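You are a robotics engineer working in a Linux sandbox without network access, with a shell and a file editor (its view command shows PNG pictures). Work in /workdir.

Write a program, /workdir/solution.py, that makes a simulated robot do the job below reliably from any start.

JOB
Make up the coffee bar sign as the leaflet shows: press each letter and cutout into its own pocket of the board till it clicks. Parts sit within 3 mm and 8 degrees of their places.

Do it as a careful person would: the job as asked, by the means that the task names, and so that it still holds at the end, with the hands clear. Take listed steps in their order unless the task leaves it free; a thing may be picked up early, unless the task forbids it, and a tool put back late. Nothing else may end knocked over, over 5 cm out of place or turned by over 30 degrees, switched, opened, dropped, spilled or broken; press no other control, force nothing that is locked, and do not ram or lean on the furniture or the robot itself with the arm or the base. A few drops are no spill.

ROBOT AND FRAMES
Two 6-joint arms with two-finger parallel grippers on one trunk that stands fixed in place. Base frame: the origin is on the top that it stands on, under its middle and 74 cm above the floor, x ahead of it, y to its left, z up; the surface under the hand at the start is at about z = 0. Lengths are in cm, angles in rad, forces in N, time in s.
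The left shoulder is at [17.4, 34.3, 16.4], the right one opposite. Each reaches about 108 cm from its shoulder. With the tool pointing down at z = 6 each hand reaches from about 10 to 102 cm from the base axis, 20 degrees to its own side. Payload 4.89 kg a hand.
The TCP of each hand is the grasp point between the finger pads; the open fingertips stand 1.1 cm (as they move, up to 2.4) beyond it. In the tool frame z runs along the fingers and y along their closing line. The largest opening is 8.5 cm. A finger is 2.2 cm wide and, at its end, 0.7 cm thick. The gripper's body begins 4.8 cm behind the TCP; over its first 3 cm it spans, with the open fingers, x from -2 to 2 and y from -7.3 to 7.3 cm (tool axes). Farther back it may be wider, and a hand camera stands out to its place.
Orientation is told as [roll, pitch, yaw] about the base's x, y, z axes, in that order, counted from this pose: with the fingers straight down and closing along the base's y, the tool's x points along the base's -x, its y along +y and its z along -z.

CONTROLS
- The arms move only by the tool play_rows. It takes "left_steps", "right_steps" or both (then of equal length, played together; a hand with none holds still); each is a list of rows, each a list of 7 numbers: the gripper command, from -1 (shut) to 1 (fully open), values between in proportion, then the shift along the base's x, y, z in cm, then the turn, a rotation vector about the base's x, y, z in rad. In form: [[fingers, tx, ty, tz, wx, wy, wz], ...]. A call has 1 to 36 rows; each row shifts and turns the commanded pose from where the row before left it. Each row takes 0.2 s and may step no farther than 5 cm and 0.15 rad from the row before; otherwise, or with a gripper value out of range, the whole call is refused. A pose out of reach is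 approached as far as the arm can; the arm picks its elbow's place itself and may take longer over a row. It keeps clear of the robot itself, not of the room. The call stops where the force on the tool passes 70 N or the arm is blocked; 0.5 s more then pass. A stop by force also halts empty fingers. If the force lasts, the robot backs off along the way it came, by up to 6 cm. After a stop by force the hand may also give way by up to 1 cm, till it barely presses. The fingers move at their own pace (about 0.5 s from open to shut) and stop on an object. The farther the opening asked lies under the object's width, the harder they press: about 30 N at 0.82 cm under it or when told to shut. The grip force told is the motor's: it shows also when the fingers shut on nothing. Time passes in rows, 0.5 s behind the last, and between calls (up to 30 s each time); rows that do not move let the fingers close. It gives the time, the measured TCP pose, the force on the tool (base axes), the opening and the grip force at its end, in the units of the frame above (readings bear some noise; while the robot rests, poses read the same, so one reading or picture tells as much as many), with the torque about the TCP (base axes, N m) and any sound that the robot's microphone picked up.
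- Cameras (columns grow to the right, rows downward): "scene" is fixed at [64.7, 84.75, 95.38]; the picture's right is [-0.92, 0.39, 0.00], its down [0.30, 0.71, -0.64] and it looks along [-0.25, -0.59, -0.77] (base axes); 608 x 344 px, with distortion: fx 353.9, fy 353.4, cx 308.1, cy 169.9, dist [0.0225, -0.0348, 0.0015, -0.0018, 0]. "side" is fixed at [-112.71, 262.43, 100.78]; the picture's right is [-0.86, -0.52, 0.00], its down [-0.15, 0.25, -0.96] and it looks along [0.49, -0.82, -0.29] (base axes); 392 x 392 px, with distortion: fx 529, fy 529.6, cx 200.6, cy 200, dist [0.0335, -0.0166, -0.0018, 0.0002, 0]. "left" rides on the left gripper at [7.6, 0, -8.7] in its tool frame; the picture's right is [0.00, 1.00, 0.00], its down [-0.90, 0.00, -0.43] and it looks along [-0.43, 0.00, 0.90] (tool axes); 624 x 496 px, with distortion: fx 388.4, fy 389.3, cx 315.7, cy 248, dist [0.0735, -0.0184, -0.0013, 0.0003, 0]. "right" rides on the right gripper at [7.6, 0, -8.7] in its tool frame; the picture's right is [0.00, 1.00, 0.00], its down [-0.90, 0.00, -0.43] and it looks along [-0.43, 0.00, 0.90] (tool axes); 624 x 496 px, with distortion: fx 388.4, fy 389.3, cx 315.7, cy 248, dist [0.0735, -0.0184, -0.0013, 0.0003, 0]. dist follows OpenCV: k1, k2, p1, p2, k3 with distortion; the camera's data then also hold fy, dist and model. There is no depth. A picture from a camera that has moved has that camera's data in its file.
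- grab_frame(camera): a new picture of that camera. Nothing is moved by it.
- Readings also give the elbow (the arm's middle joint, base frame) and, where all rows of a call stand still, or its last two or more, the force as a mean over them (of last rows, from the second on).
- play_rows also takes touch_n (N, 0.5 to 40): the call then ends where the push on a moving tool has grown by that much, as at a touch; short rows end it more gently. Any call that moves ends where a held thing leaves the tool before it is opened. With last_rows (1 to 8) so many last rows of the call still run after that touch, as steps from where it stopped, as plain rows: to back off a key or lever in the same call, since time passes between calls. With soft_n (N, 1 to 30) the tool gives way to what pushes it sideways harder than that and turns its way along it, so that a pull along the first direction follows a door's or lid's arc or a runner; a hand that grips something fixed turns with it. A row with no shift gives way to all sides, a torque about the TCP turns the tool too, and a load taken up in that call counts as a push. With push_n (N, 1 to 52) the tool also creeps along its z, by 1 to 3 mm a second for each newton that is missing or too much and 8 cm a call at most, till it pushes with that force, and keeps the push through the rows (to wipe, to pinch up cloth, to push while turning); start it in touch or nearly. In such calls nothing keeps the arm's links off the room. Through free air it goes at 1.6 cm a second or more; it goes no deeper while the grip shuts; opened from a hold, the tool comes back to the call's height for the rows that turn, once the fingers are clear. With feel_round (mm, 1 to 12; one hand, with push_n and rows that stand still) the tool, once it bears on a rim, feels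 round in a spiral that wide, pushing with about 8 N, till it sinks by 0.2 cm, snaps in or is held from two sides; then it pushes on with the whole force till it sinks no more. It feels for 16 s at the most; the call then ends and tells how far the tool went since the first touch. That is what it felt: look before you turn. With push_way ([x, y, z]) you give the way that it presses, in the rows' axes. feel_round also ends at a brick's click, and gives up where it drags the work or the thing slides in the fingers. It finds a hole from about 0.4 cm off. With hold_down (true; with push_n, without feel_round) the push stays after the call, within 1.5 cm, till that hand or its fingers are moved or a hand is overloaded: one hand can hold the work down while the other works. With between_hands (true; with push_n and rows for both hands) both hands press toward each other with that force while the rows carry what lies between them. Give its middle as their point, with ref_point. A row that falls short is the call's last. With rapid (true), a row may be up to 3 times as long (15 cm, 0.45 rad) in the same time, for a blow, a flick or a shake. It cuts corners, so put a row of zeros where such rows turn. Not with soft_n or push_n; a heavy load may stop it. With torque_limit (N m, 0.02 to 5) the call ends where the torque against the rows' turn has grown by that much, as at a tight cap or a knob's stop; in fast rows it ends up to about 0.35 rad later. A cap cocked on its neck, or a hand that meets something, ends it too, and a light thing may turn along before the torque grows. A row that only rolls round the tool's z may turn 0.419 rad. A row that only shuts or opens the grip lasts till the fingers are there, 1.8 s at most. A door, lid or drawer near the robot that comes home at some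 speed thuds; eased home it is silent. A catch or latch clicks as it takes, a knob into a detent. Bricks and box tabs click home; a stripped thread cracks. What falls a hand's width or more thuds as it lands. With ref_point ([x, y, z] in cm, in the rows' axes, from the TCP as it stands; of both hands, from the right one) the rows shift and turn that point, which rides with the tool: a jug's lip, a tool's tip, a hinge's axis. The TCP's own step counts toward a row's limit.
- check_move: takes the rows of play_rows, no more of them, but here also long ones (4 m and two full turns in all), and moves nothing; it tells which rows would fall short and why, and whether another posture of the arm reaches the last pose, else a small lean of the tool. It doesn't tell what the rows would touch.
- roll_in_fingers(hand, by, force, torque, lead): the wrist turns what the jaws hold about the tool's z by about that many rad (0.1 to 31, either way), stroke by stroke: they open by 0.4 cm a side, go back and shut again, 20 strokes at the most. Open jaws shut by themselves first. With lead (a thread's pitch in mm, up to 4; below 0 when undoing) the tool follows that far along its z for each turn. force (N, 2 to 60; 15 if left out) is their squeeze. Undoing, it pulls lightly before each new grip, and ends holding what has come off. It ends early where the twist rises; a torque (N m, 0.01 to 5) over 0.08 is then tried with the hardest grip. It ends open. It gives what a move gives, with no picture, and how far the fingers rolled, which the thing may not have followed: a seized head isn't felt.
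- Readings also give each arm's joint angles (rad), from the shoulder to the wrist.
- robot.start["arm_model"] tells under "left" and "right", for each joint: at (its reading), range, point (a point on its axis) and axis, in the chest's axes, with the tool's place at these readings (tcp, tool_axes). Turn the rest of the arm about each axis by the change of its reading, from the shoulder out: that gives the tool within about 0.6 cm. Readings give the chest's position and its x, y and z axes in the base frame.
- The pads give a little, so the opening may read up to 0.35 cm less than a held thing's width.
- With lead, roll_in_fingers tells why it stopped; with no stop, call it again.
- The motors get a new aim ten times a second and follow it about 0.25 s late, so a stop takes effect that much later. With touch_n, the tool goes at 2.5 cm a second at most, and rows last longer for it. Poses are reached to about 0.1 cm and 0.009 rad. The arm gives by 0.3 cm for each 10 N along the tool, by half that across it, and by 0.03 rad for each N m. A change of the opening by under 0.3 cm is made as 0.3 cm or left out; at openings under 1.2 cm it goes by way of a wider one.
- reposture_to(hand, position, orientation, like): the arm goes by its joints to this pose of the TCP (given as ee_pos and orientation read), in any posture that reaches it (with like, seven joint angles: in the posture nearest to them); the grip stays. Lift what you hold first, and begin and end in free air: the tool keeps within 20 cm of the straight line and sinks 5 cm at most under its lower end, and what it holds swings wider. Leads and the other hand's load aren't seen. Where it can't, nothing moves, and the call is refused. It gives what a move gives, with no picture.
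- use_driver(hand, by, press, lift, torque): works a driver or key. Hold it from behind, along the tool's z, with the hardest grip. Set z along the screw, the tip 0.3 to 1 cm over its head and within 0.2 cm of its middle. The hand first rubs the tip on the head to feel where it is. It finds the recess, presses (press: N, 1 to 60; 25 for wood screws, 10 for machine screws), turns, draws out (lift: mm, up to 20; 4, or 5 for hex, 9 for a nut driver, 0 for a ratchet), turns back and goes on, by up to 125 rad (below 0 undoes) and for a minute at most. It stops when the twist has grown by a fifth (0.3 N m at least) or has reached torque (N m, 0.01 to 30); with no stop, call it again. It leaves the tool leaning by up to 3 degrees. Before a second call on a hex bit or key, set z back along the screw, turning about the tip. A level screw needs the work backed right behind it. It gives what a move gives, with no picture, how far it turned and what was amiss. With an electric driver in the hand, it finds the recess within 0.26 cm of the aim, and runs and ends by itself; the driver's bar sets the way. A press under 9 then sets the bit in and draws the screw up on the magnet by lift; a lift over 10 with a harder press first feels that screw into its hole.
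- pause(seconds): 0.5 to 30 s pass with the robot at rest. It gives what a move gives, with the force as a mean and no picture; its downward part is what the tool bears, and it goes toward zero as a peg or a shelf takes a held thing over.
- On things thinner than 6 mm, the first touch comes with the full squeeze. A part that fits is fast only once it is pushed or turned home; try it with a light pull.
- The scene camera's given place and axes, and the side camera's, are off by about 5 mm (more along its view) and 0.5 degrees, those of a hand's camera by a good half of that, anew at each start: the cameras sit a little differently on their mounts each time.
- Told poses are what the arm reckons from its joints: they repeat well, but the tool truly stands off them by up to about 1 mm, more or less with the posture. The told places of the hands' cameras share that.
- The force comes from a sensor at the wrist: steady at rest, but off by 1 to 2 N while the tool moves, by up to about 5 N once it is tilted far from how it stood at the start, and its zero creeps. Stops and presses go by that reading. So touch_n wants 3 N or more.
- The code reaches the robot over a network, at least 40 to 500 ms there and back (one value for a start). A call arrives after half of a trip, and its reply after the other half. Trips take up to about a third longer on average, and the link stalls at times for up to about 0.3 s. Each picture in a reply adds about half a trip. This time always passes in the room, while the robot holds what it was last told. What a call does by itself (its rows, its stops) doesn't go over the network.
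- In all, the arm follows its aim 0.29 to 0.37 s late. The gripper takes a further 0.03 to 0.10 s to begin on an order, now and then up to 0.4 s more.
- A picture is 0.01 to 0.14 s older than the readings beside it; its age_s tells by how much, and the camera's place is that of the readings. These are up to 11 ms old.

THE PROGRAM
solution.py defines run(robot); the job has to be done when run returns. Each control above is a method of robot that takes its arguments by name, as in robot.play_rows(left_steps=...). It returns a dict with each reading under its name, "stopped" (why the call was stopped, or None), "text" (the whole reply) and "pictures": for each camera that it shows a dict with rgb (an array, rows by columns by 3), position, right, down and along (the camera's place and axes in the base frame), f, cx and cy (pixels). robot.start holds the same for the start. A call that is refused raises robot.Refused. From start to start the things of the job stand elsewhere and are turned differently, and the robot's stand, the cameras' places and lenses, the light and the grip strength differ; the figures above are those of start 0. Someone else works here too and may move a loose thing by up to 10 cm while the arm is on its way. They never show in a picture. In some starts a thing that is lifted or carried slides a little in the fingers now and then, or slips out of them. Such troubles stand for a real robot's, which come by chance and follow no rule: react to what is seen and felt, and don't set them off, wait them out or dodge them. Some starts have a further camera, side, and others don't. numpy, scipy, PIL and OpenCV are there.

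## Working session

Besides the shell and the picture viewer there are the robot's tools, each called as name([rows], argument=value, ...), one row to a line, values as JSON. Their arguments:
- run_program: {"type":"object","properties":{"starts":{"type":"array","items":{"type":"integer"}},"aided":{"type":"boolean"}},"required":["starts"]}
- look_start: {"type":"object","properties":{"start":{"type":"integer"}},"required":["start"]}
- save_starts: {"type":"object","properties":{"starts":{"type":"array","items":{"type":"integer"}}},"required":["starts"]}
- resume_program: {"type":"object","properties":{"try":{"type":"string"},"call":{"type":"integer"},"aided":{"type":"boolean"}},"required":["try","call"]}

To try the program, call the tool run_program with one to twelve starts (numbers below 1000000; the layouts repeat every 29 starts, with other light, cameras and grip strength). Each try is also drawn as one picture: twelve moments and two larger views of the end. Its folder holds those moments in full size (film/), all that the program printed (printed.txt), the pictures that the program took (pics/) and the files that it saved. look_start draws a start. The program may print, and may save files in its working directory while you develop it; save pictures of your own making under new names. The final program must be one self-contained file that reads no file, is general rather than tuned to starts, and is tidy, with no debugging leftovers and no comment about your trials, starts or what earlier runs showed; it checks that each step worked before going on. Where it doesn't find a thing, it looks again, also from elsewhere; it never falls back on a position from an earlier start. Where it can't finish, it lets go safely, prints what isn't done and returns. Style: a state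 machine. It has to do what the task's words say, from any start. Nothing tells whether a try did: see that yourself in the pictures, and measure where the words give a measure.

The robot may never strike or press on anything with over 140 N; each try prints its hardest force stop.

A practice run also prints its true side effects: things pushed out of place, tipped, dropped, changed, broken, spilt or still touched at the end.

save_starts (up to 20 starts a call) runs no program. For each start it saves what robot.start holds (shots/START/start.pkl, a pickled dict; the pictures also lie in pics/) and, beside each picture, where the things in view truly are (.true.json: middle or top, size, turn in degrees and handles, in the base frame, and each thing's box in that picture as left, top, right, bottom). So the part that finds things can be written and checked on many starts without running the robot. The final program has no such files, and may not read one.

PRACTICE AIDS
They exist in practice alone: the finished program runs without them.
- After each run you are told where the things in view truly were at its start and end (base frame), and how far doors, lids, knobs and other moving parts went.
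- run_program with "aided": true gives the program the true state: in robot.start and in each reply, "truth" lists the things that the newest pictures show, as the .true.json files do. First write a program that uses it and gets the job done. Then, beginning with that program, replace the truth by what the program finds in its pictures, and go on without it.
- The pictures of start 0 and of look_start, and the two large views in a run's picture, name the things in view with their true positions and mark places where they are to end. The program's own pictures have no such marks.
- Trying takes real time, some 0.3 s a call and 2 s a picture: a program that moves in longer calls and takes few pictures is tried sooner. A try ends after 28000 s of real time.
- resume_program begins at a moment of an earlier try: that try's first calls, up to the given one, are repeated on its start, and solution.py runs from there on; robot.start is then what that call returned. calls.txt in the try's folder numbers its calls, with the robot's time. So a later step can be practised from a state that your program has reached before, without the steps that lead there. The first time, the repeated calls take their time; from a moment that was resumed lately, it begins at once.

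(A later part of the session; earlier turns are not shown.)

```bash
cd /workdir && wc -l src/*.py && cat src/p0_head.py src/p2_arm.py src/p3_room.py
```

```text
   116 src/dev_log.py
    16 src/dev_probe.py
    38 src/dev_reach.py
    27 src/dev_survey.py
    75 src/p0_head.py
   238 src/p1_shapes.py
   131 src/p2_arm.py
   179 src/p3_room.py
    83 src/p4_view.py
   418 src/p5_see.py
   189 src/p6_hands.py
    87 src/p7_scout.py
   255 src/p8_plan.py
   531 src/p9_job.py
  2383 total
"""Makes up the coffee bar sign: every letter and cutout is pressed into its pocket.

Lengths are in cm, angles in rad, forces in N. A pose is a 4 x 4 matrix in the base frame.
"""
import itertools
import re

import cv2
import numpy as np
from scipy.optimize import least_squares
from scipy.spatial import ConvexHull
from scipy.spatial.transform import Rotation


# ---------------------------------------------------------------- poses

UP = np.array([0, 0, 1.0])


def pose_of(position=(0, 0, 0), rotvec=(0, 0, 0)):
    pose = np.eye(4)
    pose[:3, :3] = Rotation.from_rotvec(rotvec).as_matrix()
    pose[:3, 3] = position
    return pose


def flat_pose(x, y, z, yaw=0.0):
    return pose_of((x, y, z), (0, 0, yaw))


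def inverse(pose):
    out = np.eye(4)
    out[:3, :3] = pose[:3, :3].T
    out[:3, 3] = -pose[:3, :3].T @ pose[:3, 3]
    return out


def moved(pose, points):
    return np.asarray(points, float) @ pose[:3, :3].T + pose[:3, 3]


def shifted(pose, shift):
    out = np.array(pose)
    out[..., :3, 3] += shift
    return out


def step_between(start, goal):
    """Shift and rotation vector, in the base's axes, that lead from one pose to another."""
    turn = Rotation.from_matrix(goal[:3, :3] @ start[:3, :3].T).as_rotvec()
    return np.r_[goal[:3, 3] - start[:3, 3], turn]


def stepped(pose, step):
    out = shifted(pose, step[:3])
    out[:3, :3] = Rotation.from_rotvec(step[3:]).as_matrix() @ pose[:3, :3]
    return out


def gap(a, b):
    """Distance and angle between two poses."""
    step = step_between(a, b)
    return np.linalg.norm(step[:3]), np.linalg.norm(step[3:])


def yaw_of(pose):
    return np.arctan2(pose[1, 0], pose[0, 0])


def direction(degrees):
    return np.array([np.cos(np.radians(degrees)), np.sin(np.radians(degrees)), 0])


def unit(v):
    return v / np.maximum(np.linalg.norm(v, axis=-1, keepdims=True), 1e-9)


# ---------------------------------------------------------------- the arms

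UPPER_ARM, FOREARM, WRIST_LINK, WRIST_TO_TCP = 42.5, 39.2, 10.0, 24.2
SHOULDER_HEIGHT, TOOL_OFFSET = 16.4, 13.4
FULL_OPENING = 8.5
CAMERA_IN_TOOL = pose_of((7.6, 0, -8.7), (0, -0.445, 0)) @ flat_pose(0, 0, 0, np.pi / 2)


def fingertip(opening):
    """How far the fingertips stand beyond the TCP."""
    return np.sqrt(5.67 ** 2 - (opening / 2 - 0.55) ** 2) - 3.2


def raised(tool, by):
    """Tool poses drawn back as nearly upward as the fingers can slide past a part."""
    closing = tool[..., :3, 1]
    return shifted(tool, by * unit(UP - closing[..., 2:] * closing))


def gripper_balls(opening):
    """The fingers' ends and the rest of the hand as rows of (x, y, z, radius) in the tool frame."""
    tip, y = fingertip(opening), opening / 2
    pads = [(x, y + 0.38, tip - z, 0.38) for x in (-0.72, 0, 0.72) for z in (0.42, 1.0)]
    backs = [(x, y + 0.75, tip - z, 0.75) for x in (-0.45, 0.45) for z in (1.3, 2.2, 3.2)]
    knuckles = [(0, y + 1.4, tip - 5, 1.9), (0, 3.6 + y * 0.35, tip - 7, 2.3), (0, 4.2 + y * 0.25, -7.5, 2.4)]
    body = [(0, 0, -7.5, 3.9), (0, 0, -11.5, 4.4), (0, 0, -16, 4.6), (-4.2, 0, -10.2, 3.0), (4.8, 0, -11.5, 2.0),
            (8, -1, -10, 2.6), (8, 1, -10, 2.6)]
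    fingers, knuckles = np.array(pads + backs), np.array(knuckles)
    mirror = (1, -1, 1, 1)
    return np.vstack([fingers, fingers * mirror]), np.vstack([knuckles, knuckles * mirror, body])


class Arm:
    """One arm. A posture is (heading, reach, height, pitch, lean, roll): the turn of the first joint, the
    TCP's place in the arm's upright plane, and the tool's three angles. Methods take arrays of them."""

    # radii of the balls that link_centres() places: foot, shoulder, upper arm, elbow, forearm, wrist
    LINK_RADII = np.array([7.7, 6.5, 6.8] + [6.9] * 2 + [5.4] * 6 + [6.9, 6.5, 6.2] + [4.5] * 7 + [5.0] * 6)
    MOVING, ROOT, FORE, WRIST = slice(3, 27), slice(0, 11), slice(14, 22), slice(23, 27)

    def __init__(self, name, model):
        self.name = name
        self.base = np.r_[model["point"][0][:2], 0.0]
        self.side = np.sign(self.base[1])
        limits = np.delete(np.array(model["range"]), 2, 0)
        self.low, self.high = limits[:, 0] + 0.06, limits[:, 1] - 0.06
        self.low[2], self.high[2] = 0.35, min(self.high[2], 2.76)     # the elbow neither straight nor shut
        self.parked = np.array([0, 38.0, 52.0, 0.2, 0, 0])

    def _axes(self, heading):
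        cos, sin, zero = np.cos(heading), np.sin(heading), np.zeros_like(heading)
        return np.stack([cos, sin, zero], -1), self.side * np.stack([sin, -cos, zero], -1)

    def _frame(self, posture):
        heading, _, _, pitch, lean, _ = np.moveaxis(posture, -1, 0)
        ahead, inward = self._axes(heading)
        pitch, lean = pitch[..., None], lean[..., None]
        link = np.cos(pitch) * ahead - np.sin(pitch) * UP
        tool = -np.cos(lean) * (np.sin(pitch) * ahead + np.cos(pitch) * UP) - np.sin(lean) * inward
        return ahead, inward, link, tool

    def pose(self, posture):
        ahead, inward, link, tool = self._frame(posture)
        roll = -self.side * posture[..., 5:]
        x = -np.cos(roll) * link + np.sin(roll) * np.cross(link, tool)
        tcp = (self.base + posture[..., 1:2] * ahead + posture[..., 2:3] * UP
               + (TOOL_OFFSET - WRIST_TO_TCP * np.sin(posture[..., 4:5])) * inward)
        pose = np.zeros(posture.shape[:-1] + (4, 4))
        pose[..., :3, :], pose[..., 3, 3] = np.stack([x, np.cross(tool, x), tool, tcp], -1), 1
        return pose

    def posture(self, pose):
        x, tool, tcp = pose[..., :3, 0], pose[..., :3, 2], pose[..., :3, 3] - self.base
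        wrist = tcp - WRIST_TO_TCP * tool
        offset = np.arcsin(TOOL_OFFSET / np.maximum(np.hypot(wrist[..., 0], wrist[..., 1]), TOOL_OFFSET))
        heading = np.arctan2(wrist[..., 1], wrist[..., 0]) + self.side * offset
        ahead, inward = self._axes(heading)
        pitch = np.arctan2(-(tool * ahead).sum(-1), -tool[..., 2])
        lean = -np.arcsin(np.clip((tool * inward).sum(-1), -1, 1))
        link = np.cos(pitch)[..., None] * ahead - np.sin(pitch)[..., None] * UP
        roll = -self.side * np.arctan2((x * np.cross(link, tool)).sum(-1), -(x * link).sum(-1))
        return np.stack([heading, (tcp * ahead).sum(-1), tcp[..., 2], pitch, lean, roll], -1)

    def joints(self, posture):
        heading, reach, height, pitch, lean, roll = np.moveaxis(posture, -1, 0)
        back = WRIST_TO_TCP * np.cos(lean)
        u = reach + back * np.sin(pitch) - WRIST_LINK * np.cos(pitch)
        v = height + back * np.cos(pitch) + WRIST_LINK * np.sin(pitch) - SHOULDER_HEIGHT
        bend = (u * u + v * v - UPPER_ARM ** 2 - FOREARM ** 2) / (2 * UPPER_ARM * FOREARM)
        elbow = np.arccos(np.clip(bend, -1, 1))
        shoulder = np.arctan2(u, v) - np.arctan2(FOREARM * np.sin(elbow), UPPER_ARM + FOREARM * np.cos(elbow))
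        return np.stack([-self.side * heading, shoulder, elbow, shoulder + elbow - pitch, lean + np.pi / 2, roll], -1)

    def in_reach(self, posture):
        joints = self.joints(posture)
        wrist_ahead = posture[..., 1] + WRIST_TO_TCP * np.cos(posture[..., 4]) * np.sin(posture[..., 3])
        return (((joints > self.low) & (joints < self.high)).all(-1) & (wrist_ahead > 10)
                & (np.abs(posture[..., 4]) < 1.15))

    def link_centres(self, posture):
        ahead, inward, link, tool = self._frame(posture)
        joints = self.joints(posture)
        upper, fore = (np.sin(a)[..., None] * ahead + np.cos(a)[..., None] * UP
                       for a in (joints[..., 1], joints[..., 1] + joints[..., 2]))
        foot = self.base + 0 * ahead
        shoulder = foot + SHOULDER_HEIGHT * UP
        elbow = shoulder + UPPER_ARM * upper
        wrist = elbow + FOREARM * fore
        middle = wrist + TOOL_OFFSET * inward
        last = middle + WRIST_LINK * link
        return np.stack([foot + UP, foot + 9 * UP, shoulder] + [shoulder + d * inward for d in (7.5, 14.5)]
                        + [shoulder + 13.8 * inward + d * upper for d in np.linspace(8, 35, 6)]
                        + [elbow + d * inward for d in (14.5, 7.5, 1)]
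                        + [elbow + 0.7 * inward + d * fore for d in np.linspace(7, 34, 7)]
                        + [wrist, wrist + 6 * inward, middle - 2 * link, middle + 4 * link, last - 2 * tool,
                           last + 3.5 * tool], -2)

    def balls(self, posture, opening=FULL_OPENING):
        """The whole arm at one posture."""
        hand = np.vstack(gripper_balls(opening))
        return np.vstack([np.c_[self.link_centres(posture), self.LINK_RADII],
                          np.c_[moved(self.pose(posture), hand[:, :3]), hand[:, 3]]])


def ball_gaps(centres, radii, other_centres, other_radii):
    """For each posture, the least gap between two sets of balls."""
    squares = ((centres ** 2).sum(-1)[..., None] + (other_centres ** 2).sum(-1)[..., None, :]
               - 2 * centres @ np.swapaxes(other_centres, -1, -2))
    return (np.sqrt(np.maximum(squares, 0)) - radii[:, None] - other_radii).min((-1, -2))


# ---------------------------------------------------------------- what stands where

ROW_SHIFT, ROW_TURN = 4.6, 0.14
BACK_WALL = 76.0
MARGIN = 0.7                    # kept from walls, the leaflet and the robot itself
ARM_MARGIN = 1.2                # kept from the arms on top of that


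class Part:
    """A letter or cutout, with how well it fitted (0 to 1) the picture and from how far that was taken.
    Unless `face_known`, its pose may as well be one of those that look the same."""

    def __init__(self, kind, pose, quality=1.0, distance=30.0, face_known=False):
        self.kind, self.pose, self.quality, self.distance = kind, pose, quality, distance
        self.face_known = face_known

    def at(self, pose):
        return Part(self.kind, pose, face_known=self.face_known)

    def succeed(self, earlier):
        """Takes over what was known of the part when it lay elsewhere."""
        if earlier.kind is self.kind and earlier.face_known:
            self.pose, self.face_known = self.kind.nearest(self.pose, earlier.pose), True

    def turns(self):
        return self.kind.turns if self.face_known else self.kind.symmetries

    def flips(self):
        """How many quarter flips bring it to lie face up."""
        return 1 - round(max((self.pose @ turn)[2, 2] for turn in self.turns()))

    def heights(self):
        z = moved(self.pose, self.kind.corners)[:, 2]
        return z.min(), z.max()

    def on_table(self):
        distance, angle = gap(self.pose, self.kind.settled(self.pose))
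        return distance < 0.35 and angle < 0.15

    def sits_at(self, seat):
        distance, angle = self.kind.gap(self.pose, seat)
        return distance < 0.35 and angle < 0.15


def solid_gaps(body, pose, centres, radii):
    """For each set of balls, the least gap to a convex body."""
    gaps = np.linalg.norm(centres - pose[:3, 3], axis=-1) - body.radius - radii
    near = gaps < 3
    local = moved(inverse(pose), centres[near])
    gaps[near] = ((local @ body.planes[:, :3].T + body.planes[:, 3]).max(-1)
                  - np.broadcast_to(radii, near.shape)[near])
    return gaps.min(-1)


class Room:
    """What is known of the surroundings, and which postures and ways are free."""

    def __init__(self, arms, camera_places):
        self.arms = arms
        self.fixed = [(solid, np.eye(4)) for solid in MAST] + [(CAMERA_BODY, pose_of(p)) for p in camera_places]
        self.board = None
        self.leaflet = None
        self.loose = []
        self.filled = set()
        self.fallen = set()     # kinds of which a part may lie in any way
        self.right_wall = -57.0
        self.barred = []        # (arm, posture) that turned out to be beyond reach

    def other(self, arm):
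        return next(a for a in self.arms if a is not arm)

    def missing(self, kind):
        return sum(pocket[0] is kind for i, pocket in enumerate(POCKETS) if i not in self.filled)

    def seated(self):
        return [Part(POCKETS[i][0], seat_pose(self.board, i)) for i in sorted(self.filled)]

    def over_board(self, points, border=0.0):
        if self.board is None:
            return np.zeros(points.shape[:-1], bool)
        local = moved(inverse(self.board), points)
        return (np.abs(local[..., :2]) < np.array(BOARD_SIZE[:2]) / 2 + border).all(-1)

    def over_table(self, points):
        middle = 0 if self.board is None else self.board[1, 3]
        return (np.abs(points[..., 0] - 34) < 40) & (np.abs(points[..., 1] - middle) < 68)

    def low_things(self, but=None):
        things = [(part.kind, part.pose) for part in self.loose if part is not but]
        if self.board is not None:
            things += [(BOARD, self.board)] + [(part.kind, part.pose) for part in self.seated()]
        return things

    def tall_things(self):
        return self.fixed + ([] if self.leaflet is None else [(LEAFLET, self.leaflet)])

    def travel_height(self):
        """Above this, nothing that lies on the table is met."""
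        if self.leaflet is None:
            return 0.0
        return 0.9 + max([BOARD_SIZE[2] - POCKET_DEPTH + THICK] + [part.heights()[1] for part in self.loose])

    def clearance(self, arm, postures, opening, travelling=False, load=None, but=None, other=None):
        """For each posture the room to spare, below zero where it is blocked or out of reach.

        `load` holds the corners of a held part in the tool frame, `other` the other arm's posture."""
        spare = np.full(len(postures), -10.0)
        reached = arm.in_reach(postures)
        for barred_arm, posture in self.barred:
            reached &= (barred_arm is not arm) | (row_count(postures, posture) > 0.7)
        if not reached.any():
            return spare
        fingers, hand = gripper_balls(opening)
        carried = np.zeros((0, 4)) if load is None else np.c_[load, np.zeros(len(load))]
        balls = np.vstack([hand, fingers, carried])
        poses, links = arm.pose(postures[reached]), arm.link_centres(postures[reached])
        tool = balls[:, :3] @ np.swapaxes(poses[:, :3, :3], 1, 2) + poses[:, None, :3, 3]
        centres = np.concatenate([links[:, arm.MOVING], tool], 1)
        radii = np.r_[arm.LINK_RADII[arm.MOVING], balls[:, 3]]
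        second = self.other(arm)
        second = second.balls(second.parked if other is None else other)
        gaps = [(BACK_WALL - centres[..., 0] - radii).min(1), (centres[..., 1] - radii - self.right_wall).min(1),
                ball_gaps(centres, radii, second[:, :3], second[:, 3]) - ARM_MARGIN,
                ball_gaps(tool, balls[:, 3], links[:, arm.ROOT], arm.LINK_RADII[arm.ROOT]) - ARM_MARGIN,
                ball_gaps(tool, balls[:, 3], links[:, arm.FORE], arm.LINK_RADII[arm.FORE]),
                ball_gaps(links[:, arm.WRIST], arm.LINK_RADII[arm.WRIST], links[:, arm.ROOT],
                          arm.LINK_RADII[arm.ROOT])]
        gaps += [solid_gaps(body, pose, centres, radii) for body, pose in self.tall_things()]
        gaps = [np.min(gaps, 0) - MARGIN]
        if travelling:
            gaps.append((centres[..., 2] - radii).min(1) - self.travel_height())
        else:
            radii = radii + np.where(radii > 1, 0.4, 0.08)
            gaps.append((centres[..., 2] - radii).min(1))
            gaps += [solid_gaps(body, pose, centres, radii) for body, pose in self.low_things(but)]
        spare[reached] = np.min(gaps, 0)
        return spare

    def route(self, arm, start, goal, opening, load=None, other=None):
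        """Postures that lead freely from start to goal when passed straight, or None."""
        def spare(postures):
            return self.clearance(arm, postures, opening, True, load, other=other)

        ends = np.minimum(spare(np.array([start, goal])) - 0.05, 0)
        if ends[1] < -0.5:
            return None

        def free(way):
            for i, (a, b) in enumerate(zip(way, way[1:])):
                share = np.linspace(0, 1, 3 + int(3 * row_count(a, b)))
                allowed = np.minimum((i == 0) * ends[0] * (1 - share ** 2), (i == len(way) - 2) * ends[1] * share)
                if (spare(a + share[:, None] * (b - a)) < allowed).any():
                    return False
            return True

        if free([start, goal]):
            return [start, goal]
        random = np.random.default_rng(0)
        spread = np.array([0.3, 10, 10, 0.25, 0.25, 0.5])
        rise = np.array([0, 0, 1.0, 0, 0, 0])
        ways = [[start + a * rise, goal + b * rise] for a in (3, 10, 20, 32) for b in (3, 10, 20, 32)]
        for size in np.linspace(0.2, 2.0, 500):
            shares = np.sort(random.random(1 + (random.random() < 0.6)) * 1.4 - 0.2).clip(0, 1)
            ways.append([start + s * (goal - start) + size * (random.normal(size=6) * spread + 6 * rise)
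                         for s in shares])
        usable = iter(spare(np.array([via for way in ways for via in way])) > 0.3)
        ways = [[start, *way, goal] for way in ways if all([next(usable) for _ in way])]
        ways.sort(key=lambda way: sum(row_count(a, b) + 2 for a, b in zip(way, way[1:])))
        return next((way for way in ways if free(way)), None)


def row_count(a, b):
    """About how many rows the straight way between two postures takes."""
    d = b - a
    sweep = d[..., 0] * np.hypot((a[..., 1] + b[..., 1]) / 2, TOOL_OFFSET)
    shift = np.sqrt(sweep ** 2 + d[..., 1] ** 2 + d[..., 2] ** 2) + WRIST_TO_TCP * np.abs(d[..., 4])
    return np.maximum(shift / ROW_SHIFT, np.linalg.norm(d[..., [0, 3, 4, 5]], axis=-1) / ROW_TURN)
```

```bash
cd /workdir && cat src/p6_hands.py src/p8_plan.py
```

```text
# ---------------------------------------------------------------- driving the robot

GIVE = 0.022                    # cm that an arm yields for each newton, at the least
SQUEEZE = 1.3                   # how far under a part's width the fingers are told to shut


class Trouble(Exception):
    """A step did not go as planned."""


class Slipped(Exception):
    """The held part has left the fingers."""


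class Hands:
    """Moves the arms, keeps their latest readings and takes pictures."""

    MAX_ROWS = 36

    def __init__(self, robot, room):
        self.robot, self.room = robot, room
        self.reading = robot.start
        self.asked = {arm: FULL_OPENING for arm in room.arms}
        self.mounts = {arm: np.eye(4) for arm in room.arms}
        self.whites = {arm: np.ones(3) for arm in room.arms}
        self.holding = False
        self.gripped = 0.0      # the opening as the fingers last shut on something
        self.clicked = False
        self.pops = []          # where the hand was when some seated part was heard to come loose

    def postures(self):
        return {arm: self.posture(arm) for arm in self.room.arms}

    def pose(self, arm):
        pose = pose_of(self.reading[arm.name + "_ee_pos"])
        pose[:3, :3] = Rotation.from_euler("xyz", self.reading[arm.name + "_orientation"]).as_matrix()
        return pose @ pose_of(rotvec=(0, np.pi, 0))

    def posture(self, arm):
        return arm.posture(self.pose(arm))

    def opening(self, arm):
        return float(np.clip(self.reading[arm.name + "_opening"], 0, FULL_OPENING))

    def rows(self, arm, steps):
        grip = float(np.clip(2 * self.asked[arm] / FULL_OPENING - 1, -1, 1))
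        return [[grip, *map(float, step)] for step in steps]

    def play(self, arm, steps, **options):
        """Plays the steps; returns why they were stopped, or None."""
        rows = self.rows(arm, steps)
        for first in range(0, len(rows), self.MAX_ROWS):
            self.reading = self.robot.play_rows(**{arm.name + "_steps": rows[first:first + self.MAX_ROWS]}, **options)
            self.listen(arm)
            stopped = self.reading["stopped"]
            if self.holding and (self.opening(arm) < self.asked[arm] + 0.3 or "left the tool" in str(stopped)):
                self.holding = False
                raise Slipped
            if stopped:
                return stopped
        return None

    def listen(self, arm):
        for sound in re.findall("snap|pop", str(self.reading.get("heard"))):
            if sound == "pop" and not (self.holding and self.clicked):
                self.pops.append(self.pose(arm)[:3, 3])
            self.clicked = sound == "snap"

    def steps_through(self, arm, *legs):
        """Steps along straight legs, each given as (pose at its end, cm per row)."""
        steps, pose = [], self.pose(arm)
        for goal, pace in legs:
            step, pose = step_between(pose, goal), goal
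            count = int(max(np.linalg.norm(step[:3]) / pace, np.linalg.norm(step[3:]) / ROW_TURN)) + 1
            steps += [step / count] * count
        return steps

    def straight(self, arm, goal, pace=2.0, **options):
        return self.play(arm, self.steps_through(arm, (goal, pace)), **options)

    def rise(self, arm, by):
        if by > 0.05:
            self.straight(arm, shifted(self.pose(arm), by * UP))

    def clear(self, arm, load=None):
        """Rises till the hand and its load are above all that lies on the table."""
        balls = np.vstack(gripper_balls(self.opening(arm)))
        lowest = (moved(self.pose(arm), balls[:, :3])[:, 2] - balls[:, 3]).min()
        if load is not None:
            lowest = min(lowest, moved(self.pose(arm), load)[:, 2].min())
        if lowest < self.room.travel_height():
            self.rise(arm, self.room.travel_height() + 0.4 - lowest)

    def press(self, arm, force):
        self.play(arm, [np.zeros(6)] * 6, push_n=force, push_way=[0, 0, -1])

    def unload(self, arm):
        """Backs off by as much as the arm has given under its push."""
        for _ in range(3):
            force = self.reading[arm.name + "_force"][2]
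            if force > 6:
                self.rise(arm, GIVE * force)

    def open(self, arm, opening):
        self.asked[arm], self.holding = opening, False
        self.play(arm, [np.zeros(6)])

    def grip(self, arm, width):
        self.asked[arm], self.holding, self.clicked = max(width - SQUEEZE, 0), True, False
        self.play(arm, [np.zeros(6)])
        self.gripped = self.opening(arm)

    def way_to(self, arm, goal, load=None):
        opening = max(self.opening(arm), self.asked[arm])
        return self.room.route(arm, self.posture(arm), goal, opening, load, self.posture(self.room.other(arm)))

    def can_reach(self, arm, tool, rise):
        """Asks the robot whether the hand gets to a pose from so far above it; if not, the pose is barred."""
        way = self.way_to(arm, arm.posture(raised(tool, rise)))
        if way is not None:
            postures = np.vstack([np.linspace(a, b, 7)[1:] for a, b in zip(way, way[1:])])
            poses = [self.pose(arm), *arm.pose(postures), tool]
            answer = self.robot.check_move(**{arm.name + "_steps": self.rows(arm, map(step_between, poses, poses[1:]))})
            short = re.search(r"fall short: row ([\d, ]+)", answer["text"])
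            if not short or max(map(int, re.findall(r"\d+", short[1]))) < len(poses) - 2:
                return True
        self.room.barred.append((arm, arm.posture(tool)))
        return False

    def travel(self, arm, goal, load=None):
        """Goes to a posture round whatever is in the way."""
        self.clear(arm, load)
        way = self.way_to(arm, goal, load)
        if way is None:
            self.room.barred.append((arm, goal))
            raise Trouble(f"the {arm.name} arm has no free way")
        poses = [self.pose(arm)]
        for a, b in zip(way, way[1:]):
            fine = arm.pose(np.linspace(a, b, 60))
            rows = [max(np.divide(gap(p, q), (ROW_SHIFT, ROW_TURN))) for p, q in zip(fine, fine[1:])]
            used = np.r_[0, np.cumsum(rows)]
            pace = np.r_[0.5, np.ones(max(0, int(np.ceil(used[-1] - 1)))), 0.5]
            shares = np.interp(np.cumsum(pace) / pace.sum() * used[-1], used, np.linspace(0, 1, 60))
            poses += list(arm.pose(a + shares[:, None] * (b - a)))
            poses.append(poses[-1])
        self.play(arm, [step_between(p, q) for p, q in zip(poses, poses[1:-1])])
        self.confirm(arm, poses[-1])

    def confirm(self, arm, goal):
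        distance, angle = gap(self.pose(arm), goal)
        if distance > 0.7 or angle > 0.06:
            self.room.barred.append((arm, arm.posture(goal)))
            raise Trouble(f"the {arm.name} arm fell short of its goal")

    def park(self, arm):
        if row_count(self.posture(arm), arm.parked) > 0.3:
            self.travel(arm, arm.parked)

    def go_look(self, arm, posture):
        """A picture from this posture, with the fingers wide and the other arm out of the way."""
        self.park(self.room.other(arm))
        self.clear(arm)
        self.asked[arm] = FULL_OPENING
        self.travel(arm, posture)
        return self.look(arm)

    def look(self, arm, subject=None):
        """A picture of the hand's camera. `subject` is the pose of a part right before the fingers, which
        nothing but the hand itself can hide."""
        picture = self.robot.grab_frame(camera=arm.name)["pictures"][arm.name]
        view = View(picture, self.pose(arm) @ CAMERA_IN_TOOL, self.mounts[arm])
        own, other = (a.balls(self.posture(a), self.opening(a)) for a in (arm, self.room.other(arm)))
        links, hand = np.split(own, [len(arm.LINK_RADII)])
        view.hide_balls(np.vstack([links, other]))
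        for body, pose in self.room.tall_things():
            view.hide(body, pose)
        if subject is not None:
            view.cover(view.hidden, subject[:3, 3] + 4.2 * BALL_POINTS, 0)
        view.hide_balls(hand)
        pixels = np.stack(np.meshgrid(range(4, view.width, 8), range(4, view.height, 8)), -1).reshape(-1, 2)
        points = view.on_level(pixels, 0)
        bare = pixels[view.shows(pixels) & self.room.over_table(points) & ~self.room.over_board(points, 3)]
        if len(bare) > 600:
            colours = cv2.blur(view.rgb.astype(np.float32), (5, 5))[bare[:, 1], bare[:, 0]] + 1e-3
            self.whites[arm] = np.median(colours / colours[:, 1:2], 0)
        view.balance(self.whites[arm])
        return view


# ---------------------------------------------------------------- choosing grasps

LOOK_HEIGHT = 7.0               # above its grasp, the hand stops to look at a part
TILTS = (0, 15, 35, 45, 55)     # degrees about the closing line
WIDE, NARROW = 1.8, 0.8         # how far beyond a part's width the fingers open
TIP_GAP = 0.08                  # left under the fingertips
MAX_DROP = 0.45                 # how far above the table a part may be let go, where a fingertip is lower than it
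SLIDES = np.linspace(-1.2, 1.2, 9)      # of a tilted pad along a part, for each unit of the tilt's sine


class Grasp:
    """The tool's pose in a part's frame, with the width between the pads."""

    def __init__(self, tool, width, cost):
        self.tool, self.width, self.cost = tool, width, cost


class Move:
    """One pick and place. Without a pocket the part is only set down, to be taken anew."""

    def __init__(self, arm, part, grasp, opening, goal, pocket=None):
        self.arm, self.part, self.grasp, self.opening, self.goal, self.pocket = arm, part, grasp, opening, goal, pocket
        self.pick, place = part.pose @ grasp.tool, goal @ grasp.tool
        self.place = shifted(place, max(TIP_GAP - tip_height(place, grasp.width), 0) * UP)


def tip_height(tool, width):
    """Of the lowest corner of the fingertips."""
    x, y, z, height = np.moveaxis(tool[..., 2, :], -1, 0)
    return height + fingertip(width) * z - 1.1 * np.abs(x) - width / 2 * np.abs(y)


def tilt_of(tool):
    return np.degrees(np.arccos(np.clip(-tool[2, 2], -1, 1)))


def can_rest(tool):
    """Whether a held part can be left on the table with the tool turned like this."""
    return abs(tool[2, 1]) < 0.15 and tool[2, 2] < -0.5


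def bites(tools, contacts, width):
    """For each tool pose, how far the contacts of both sides reach in between the pads."""
    sides = [(points - tools[:, None, :3, 3]) @ tools[0, :3, :3] for points in contacts]
    return np.min([((np.abs(side[..., 0]) < 1) * (fingertip(width) - side[..., 2])).max(1) for side in sides], 0)


def grasps(kind, pose, tilts, floor=0.0, rest=None, rises=(0, 0.2)):
    """The ways to take a part that lies at a pose, and that also allow to set it down as `rest` if given."""
    found = {}
    tilts = sorted({sign * tilt for tilt in np.radians(tilts) for sign in (1, -1)})
    for grip, turn in itertools.product(kind.grips, kind.symmetries):
        closing, point = (pose @ turn)[:3, :3] @ grip.axis, moved(pose @ turn, grip.centre)
        if abs(closing[2]) > 0.6:
            continue
        up, contacts = unit(UP - closing[2] * closing), [moved(pose @ turn, points) for points in grip.contacts]
        point -= up * max(point @ up + 1 - min((points @ up).max() for points in contacts), 0)
        for tilt in tilts:
            aside = np.sin(tilt) * np.cross(up, closing)
            z = aside - np.cos(tilt) * up
            tool = pose_of(point - fingertip(grip.width) * z)
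            tool[:3, :3] = np.c_[np.cross(closing, z), closing, z]
            there = tool if rest is None else rest @ inverse(pose) @ tool
            if rest is not None and not can_rest(there):
                continue
            least = max(floor + TIP_GAP - tip_height(tool, grip.width), 0) / up[2]
            for rise in least + np.array(rises):
                tools = shifted(np.tile(tool, (len(SLIDES), 1, 1)), rise * up + SLIDES[:, None] * aside)
                bite = bites(tools, contacts, grip.width)
                drop = np.maximum(TIP_GAP - tip_height(there @ inverse(tool) @ tools, grip.width), 0)
                cost = (grip.cost + 0.0075 * (tilt_of(tool) ** 2 + tilt_of(there) ** 2) * (1 + (rest is not None))
                        + 10 * rise + 2 * np.abs(SLIDES) + 25 * drop + 60 * np.maximum(0.9 - bite, 0))
                best = np.where((bite > 0.35) & (drop < MAX_DROP), cost, np.inf).argmin()
                if bite[best] > 0.35 and drop[best] < MAX_DROP:
                    for roll in (0, np.pi):
                        grasp = Grasp(inverse(pose) @ tools[best] @ flat_pose(0, 0, 0, roll), grip.width, cost[best])
                        found.setdefault(tuple(grasp.tool.round(2).flat), grasp)
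    return list(found.values())


class Planner:
    def __init__(self, room):
        self.room = room
        self.used_spots = []
        self.failed = []        # (kind, width) of each grip that did not hold

    def spare(self, arm, tools, width, opening, but, top=LOOK_HEIGHT, least=0.0):
        """For each tool pose the room to spare on the way down to it and as the fingers shut; exact if over `least`."""
        spare = np.where(tools[:, 2, 2] < -0.5, 1.0, -10.0)
        for rise, wide in ((0, opening), (top, opening), (0, width), (1.2, opening), (top / 2, opening)):
            free = spare > least
            if free.any():
                postures = arm.posture(raised(tools[free], rise))
                spare[free] = np.minimum(spare[free], self.room.clearance(arm, postures, wide, but=but))
        return spare

    def usable(self, arm, pose, options, beyond, but, top=LOOK_HEIGHT, least=0.0):
        """{grasp: room to spare} of those grasps that are free with the part at this pose."""
        free = {}
        for width in sorted({grasp.width for grasp in options}):
            alike = [grasp for grasp in options if grasp.width == width]
            tools = np.array([pose @ grasp.tool for grasp in alike])
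            spare = self.spare(arm, tools, width, min(width + beyond, FULL_OPENING), but, top, least)
            free.update((grasp, room) for grasp, room in zip(alike, spare) if room > least)
        return free

    def seatings(self, pocket):
        """(arm, grasp) with which a part can be pressed into a pocket, the tool as upright as can be."""
        seat = seat_pose(self.room.board, pocket)
        for tilts in (TILTS[:1], TILTS[1:2], TILTS[2:3], TILTS[3:]):
            options = grasps(POCKETS[pocket][0], seat, tilts, BOARD_SIZE[2] + 0.2)
            found = [(arm, grasp) for arm in self.room.arms
                     for grasp in self.usable(arm, seat, options, NARROW, None, 3.5)]
            if found:
                least = min(grasp.cost for _, grasp in found)
                return [(arm, grasp) for arm, grasp in found if grasp.cost < least + 4]
        return []

    def picks(self, arm, part, options, but):
        """(grasp, opening) for those grasps with which the arm can take the part."""
        wide = self.usable(arm, part.pose, options, WIDE, but)
        narrow = self.usable(arm, part.pose, [grasp for grasp in options if grasp not in wide], NARROW, but)
        return ([(grasp, min(grasp.width + WIDE, FULL_OPENING)) for grasp in wide]
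                + [(grasp, grasp.width + NARROW) for grasp in narrow])

    def insertions(self, part, pocket, seatings, but):
        """The moves that bring a part straight into its pocket."""
        moves, seat = [], seat_pose(self.room.board, pocket)
        for turn, arm in itertools.product(part.turns(), self.room.arms):
            if (part.pose @ turn)[2, 2] > 0.8:
                options = [Grasp(turn @ grasp.tool, grasp.width, grasp.cost) for a, grasp in seatings if a is arm]
                moves += [Move(arm, part, grasp, opening, seat @ inverse(turn), pocket)
                          for grasp, opening in self.picks(arm, part, options, but)]
        return moves

    def spots(self, part, but):
        """Bare places on the table, the handiest first."""
        room = self.room
        cells = np.array([(x, room.board[1, 3] + y, 0) for x in range(12, 56, 3) for y in range(-45, 46, 3)])
        things = room.low_things(but) + room.tall_things()
        free = np.min([(moved(inverse(pose), cells + UP) @ body.planes[:, :3].T + body.planes[:, 3]).max(1)
                       for body, pose in things], 0) - part.kind.radius
        foot = np.min([np.linalg.norm(cells - arm.base, axis=1) for arm in room.arms], 0)
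        cost = (np.linalg.norm(cells - part.pose[:3, 3], axis=1) + np.linalg.norm(cells - room.board[:3, 3], axis=1)
                - 6 * np.minimum(free, 8) + 3 * np.maximum(30 - foot, 0))
        chosen = []
        for i in np.argsort(cost):
            taken = chosen + self.used_spots[-3:]
            if free[i] > 2 and foot[i] > 15 and all(np.linalg.norm(cells[i] - spot) > 5 for spot in taken):
                chosen.append(cells[i])
        return chosen

    def set_downs(self, arm, part, picks, rest, spot, but):
        """The moves with these (grasp, opening) that leave the part on a spot, lying as `rest`."""
        goals = [flat_pose(*spot, yaw) @ rest for yaw in np.arange(12) * np.pi / 6]
        moves = []
        for width in sorted({grasp.width for grasp, _ in picks}):
            alike = [Move(arm, part, grasp, opening, goal)
                     for grasp, opening in picks if grasp.width == width for goal in goals]
            tools = np.array([move.place for move in alike])
            moves += itertools.compress(alike, self.spare(arm, tools, width, width + NARROW, but) > 0)
        return moves

    def transfers(self, part, flips, now, but):
        """Moves that set a part down elsewhere, so many flips from face up, the handiest first."""
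        kind = part.kind
        if flips == part.flips():
            rests = kind.rests_near(part.pose)[:1]
        else:
            rests = ([rest for rest in kind.alike(kind.usual_rests) if part.at(rest).flips() == flips]
                     or [rest for rest in kind.all_rests if part.at(rest).flips() == flips])
        ways = []
        for rest in rests:
            options = grasps(kind, part.pose, TILTS, rest=rest)
            for arm in self.room.arms:
                picks = sorted(self.picks(arm, part, options, but), key=lambda pick: pick[0].cost)
                ways.append((arm, picks[:6], rest))
        for spot in self.spots(part, but)[:12]:
            moves = [move for arm, picks, rest in ways for move in self.set_downs(arm, part, picks, rest, spot, but)]
            goals = []
            for move in sorted(moves, key=lambda move: self.cost(move, now)):
                if not any(kind.gap(move.goal, goal)[1] < 0.8 for goal in goals):
                    goals.append(move.goal)
                    yield move

    def cost(self, move, now):
        arm, second = move.arm, self.room.other(move.arm)
        pick, place = arm.posture(move.pick), arm.posture(move.place)
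        rows = row_count(now[arm], pick) + row_count(pick, place) + row_count(now[second], second.parked)
        return (move.grasp.cost + 0.3 * rows + 12 * (move.opening < move.grasp.width + 1)
                + 30 * (1 - min(move.part.quality, 0.7)))

    def first_move(self, part, pocket, seatings, now, steps, but):
        """The first of so many moves that bring a part into its pocket, or None."""
        if steps == 1:
            return min(self.insertions(part, pocket, seatings, but), key=lambda m: self.cost(m, now), default=None)
        for flips in range(max(part.flips() - 1, 0), min(part.flips(), steps - 2) + 1):
            for move in itertools.islice(self.transfers(part, flips, now, but), 40 if steps == 2 else 5):
                if self.first_move(part.at(move.goal), pocket, seatings, now, steps - 1, but):
                    return move
        return None

    def plan(self, pocket, parts, now):
        """The best next move towards filling a pocket with one of these parts, or None.
        A stray, which does not lie flat on the table, is taken out of the way first."""
        strays = [part for part in parts if not part.on_table()]
        if strays:
            return self.retrieval(strays, now)
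        seatings = self.seatings(pocket)
        if not seatings:
            return None
        for steps in range(1, 5):
            moves = [self.first_move(part, pocket, seatings, now, steps, part) for part in parts]
            if any(moves):
                return min(filter(None, moves), key=lambda move: self.cost(move, now))
        return self.retrieval(parts, now)

    def aside(self, arm, part, grasp, opening, now):
        """A move with this grasp that leaves the part on a bare spot, turned as little as can be; or None."""
        spots = self.spots(part, part)[:12]
        for rest in part.kind.rests_near(part.pose):
            if can_rest(rest @ grasp.tool):
                for spot in spots:
                    moves = self.set_downs(arm, part, [(grasp, opening)], rest, spot, part)
                    if moves:
                        return min(moves, key=lambda move: self.cost(move, now))
        return None

    def retrieval(self, parts, now):
        """A move that takes one of these parts out from where it lies, by what the fingers can reach of it."""
        ranked = []
        for part in parts:
            options = grasps(part.kind, part.pose, TILTS[:4], rises=np.arange(0, 2.1, 0.2))
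            ranked += [(grasp.cost + 2 * grasp.width + 25 * self.failed.count((part.kind, grasp.width))
                        + 150 * max(0.15 - spare, 0) + 25 * (WIDE - beyond) ** 2, arm, part, grasp, beyond)
                       for arm, beyond in itertools.product(self.room.arms, (1.4, NARROW, 0.5))
                       for grasp, spare in self.usable(arm, part.pose, options, beyond, part, least=-0.3).items()]
        ranked.sort(key=lambda entry: entry[0])
        moves = (self.aside(arm, part, grasp, grasp.width + beyond, now) for _, arm, part, grasp, beyond in ranked[:30])
        return next(filter(None, moves), None)

    def pressings(self, pocket, now):
        """(arm, tool pose, opening) with which both fingertips rest on a part in its pocket, the handiest first."""
        kind, seat = POCKETS[pocket][0], seat_pose(self.room.board, pocket)
        found = []
        for grasp, arm in itertools.product(grasps(kind, seat, TILTS[:4], rises=[0]), self.room.arms):
            opening, tool = max(grasp.width - 1.8, 0.1), seat @ grasp.tool
            middle = np.r_[moved(tool, fingertip(grasp.width) * UP)[:2], seat[2, 3] + THICK / 2]
            tool = shifted(tool, middle - moved(tool, (-1.1 * np.sign(tool[2, 0].round(2)), 0, fingertip(opening))))
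            postures = arm.posture(np.array([raised(tool, rise) for rise in (0.3, 2)]))
            if self.room.clearance(arm, postures, opening).min() > 0:
                found.append((grasp.cost + 0.3 * row_count(now[arm], postures[1]), arm, tool, opening))
        return [entry[1:] for entry in sorted(found, key=lambda entry: entry[0])]
```

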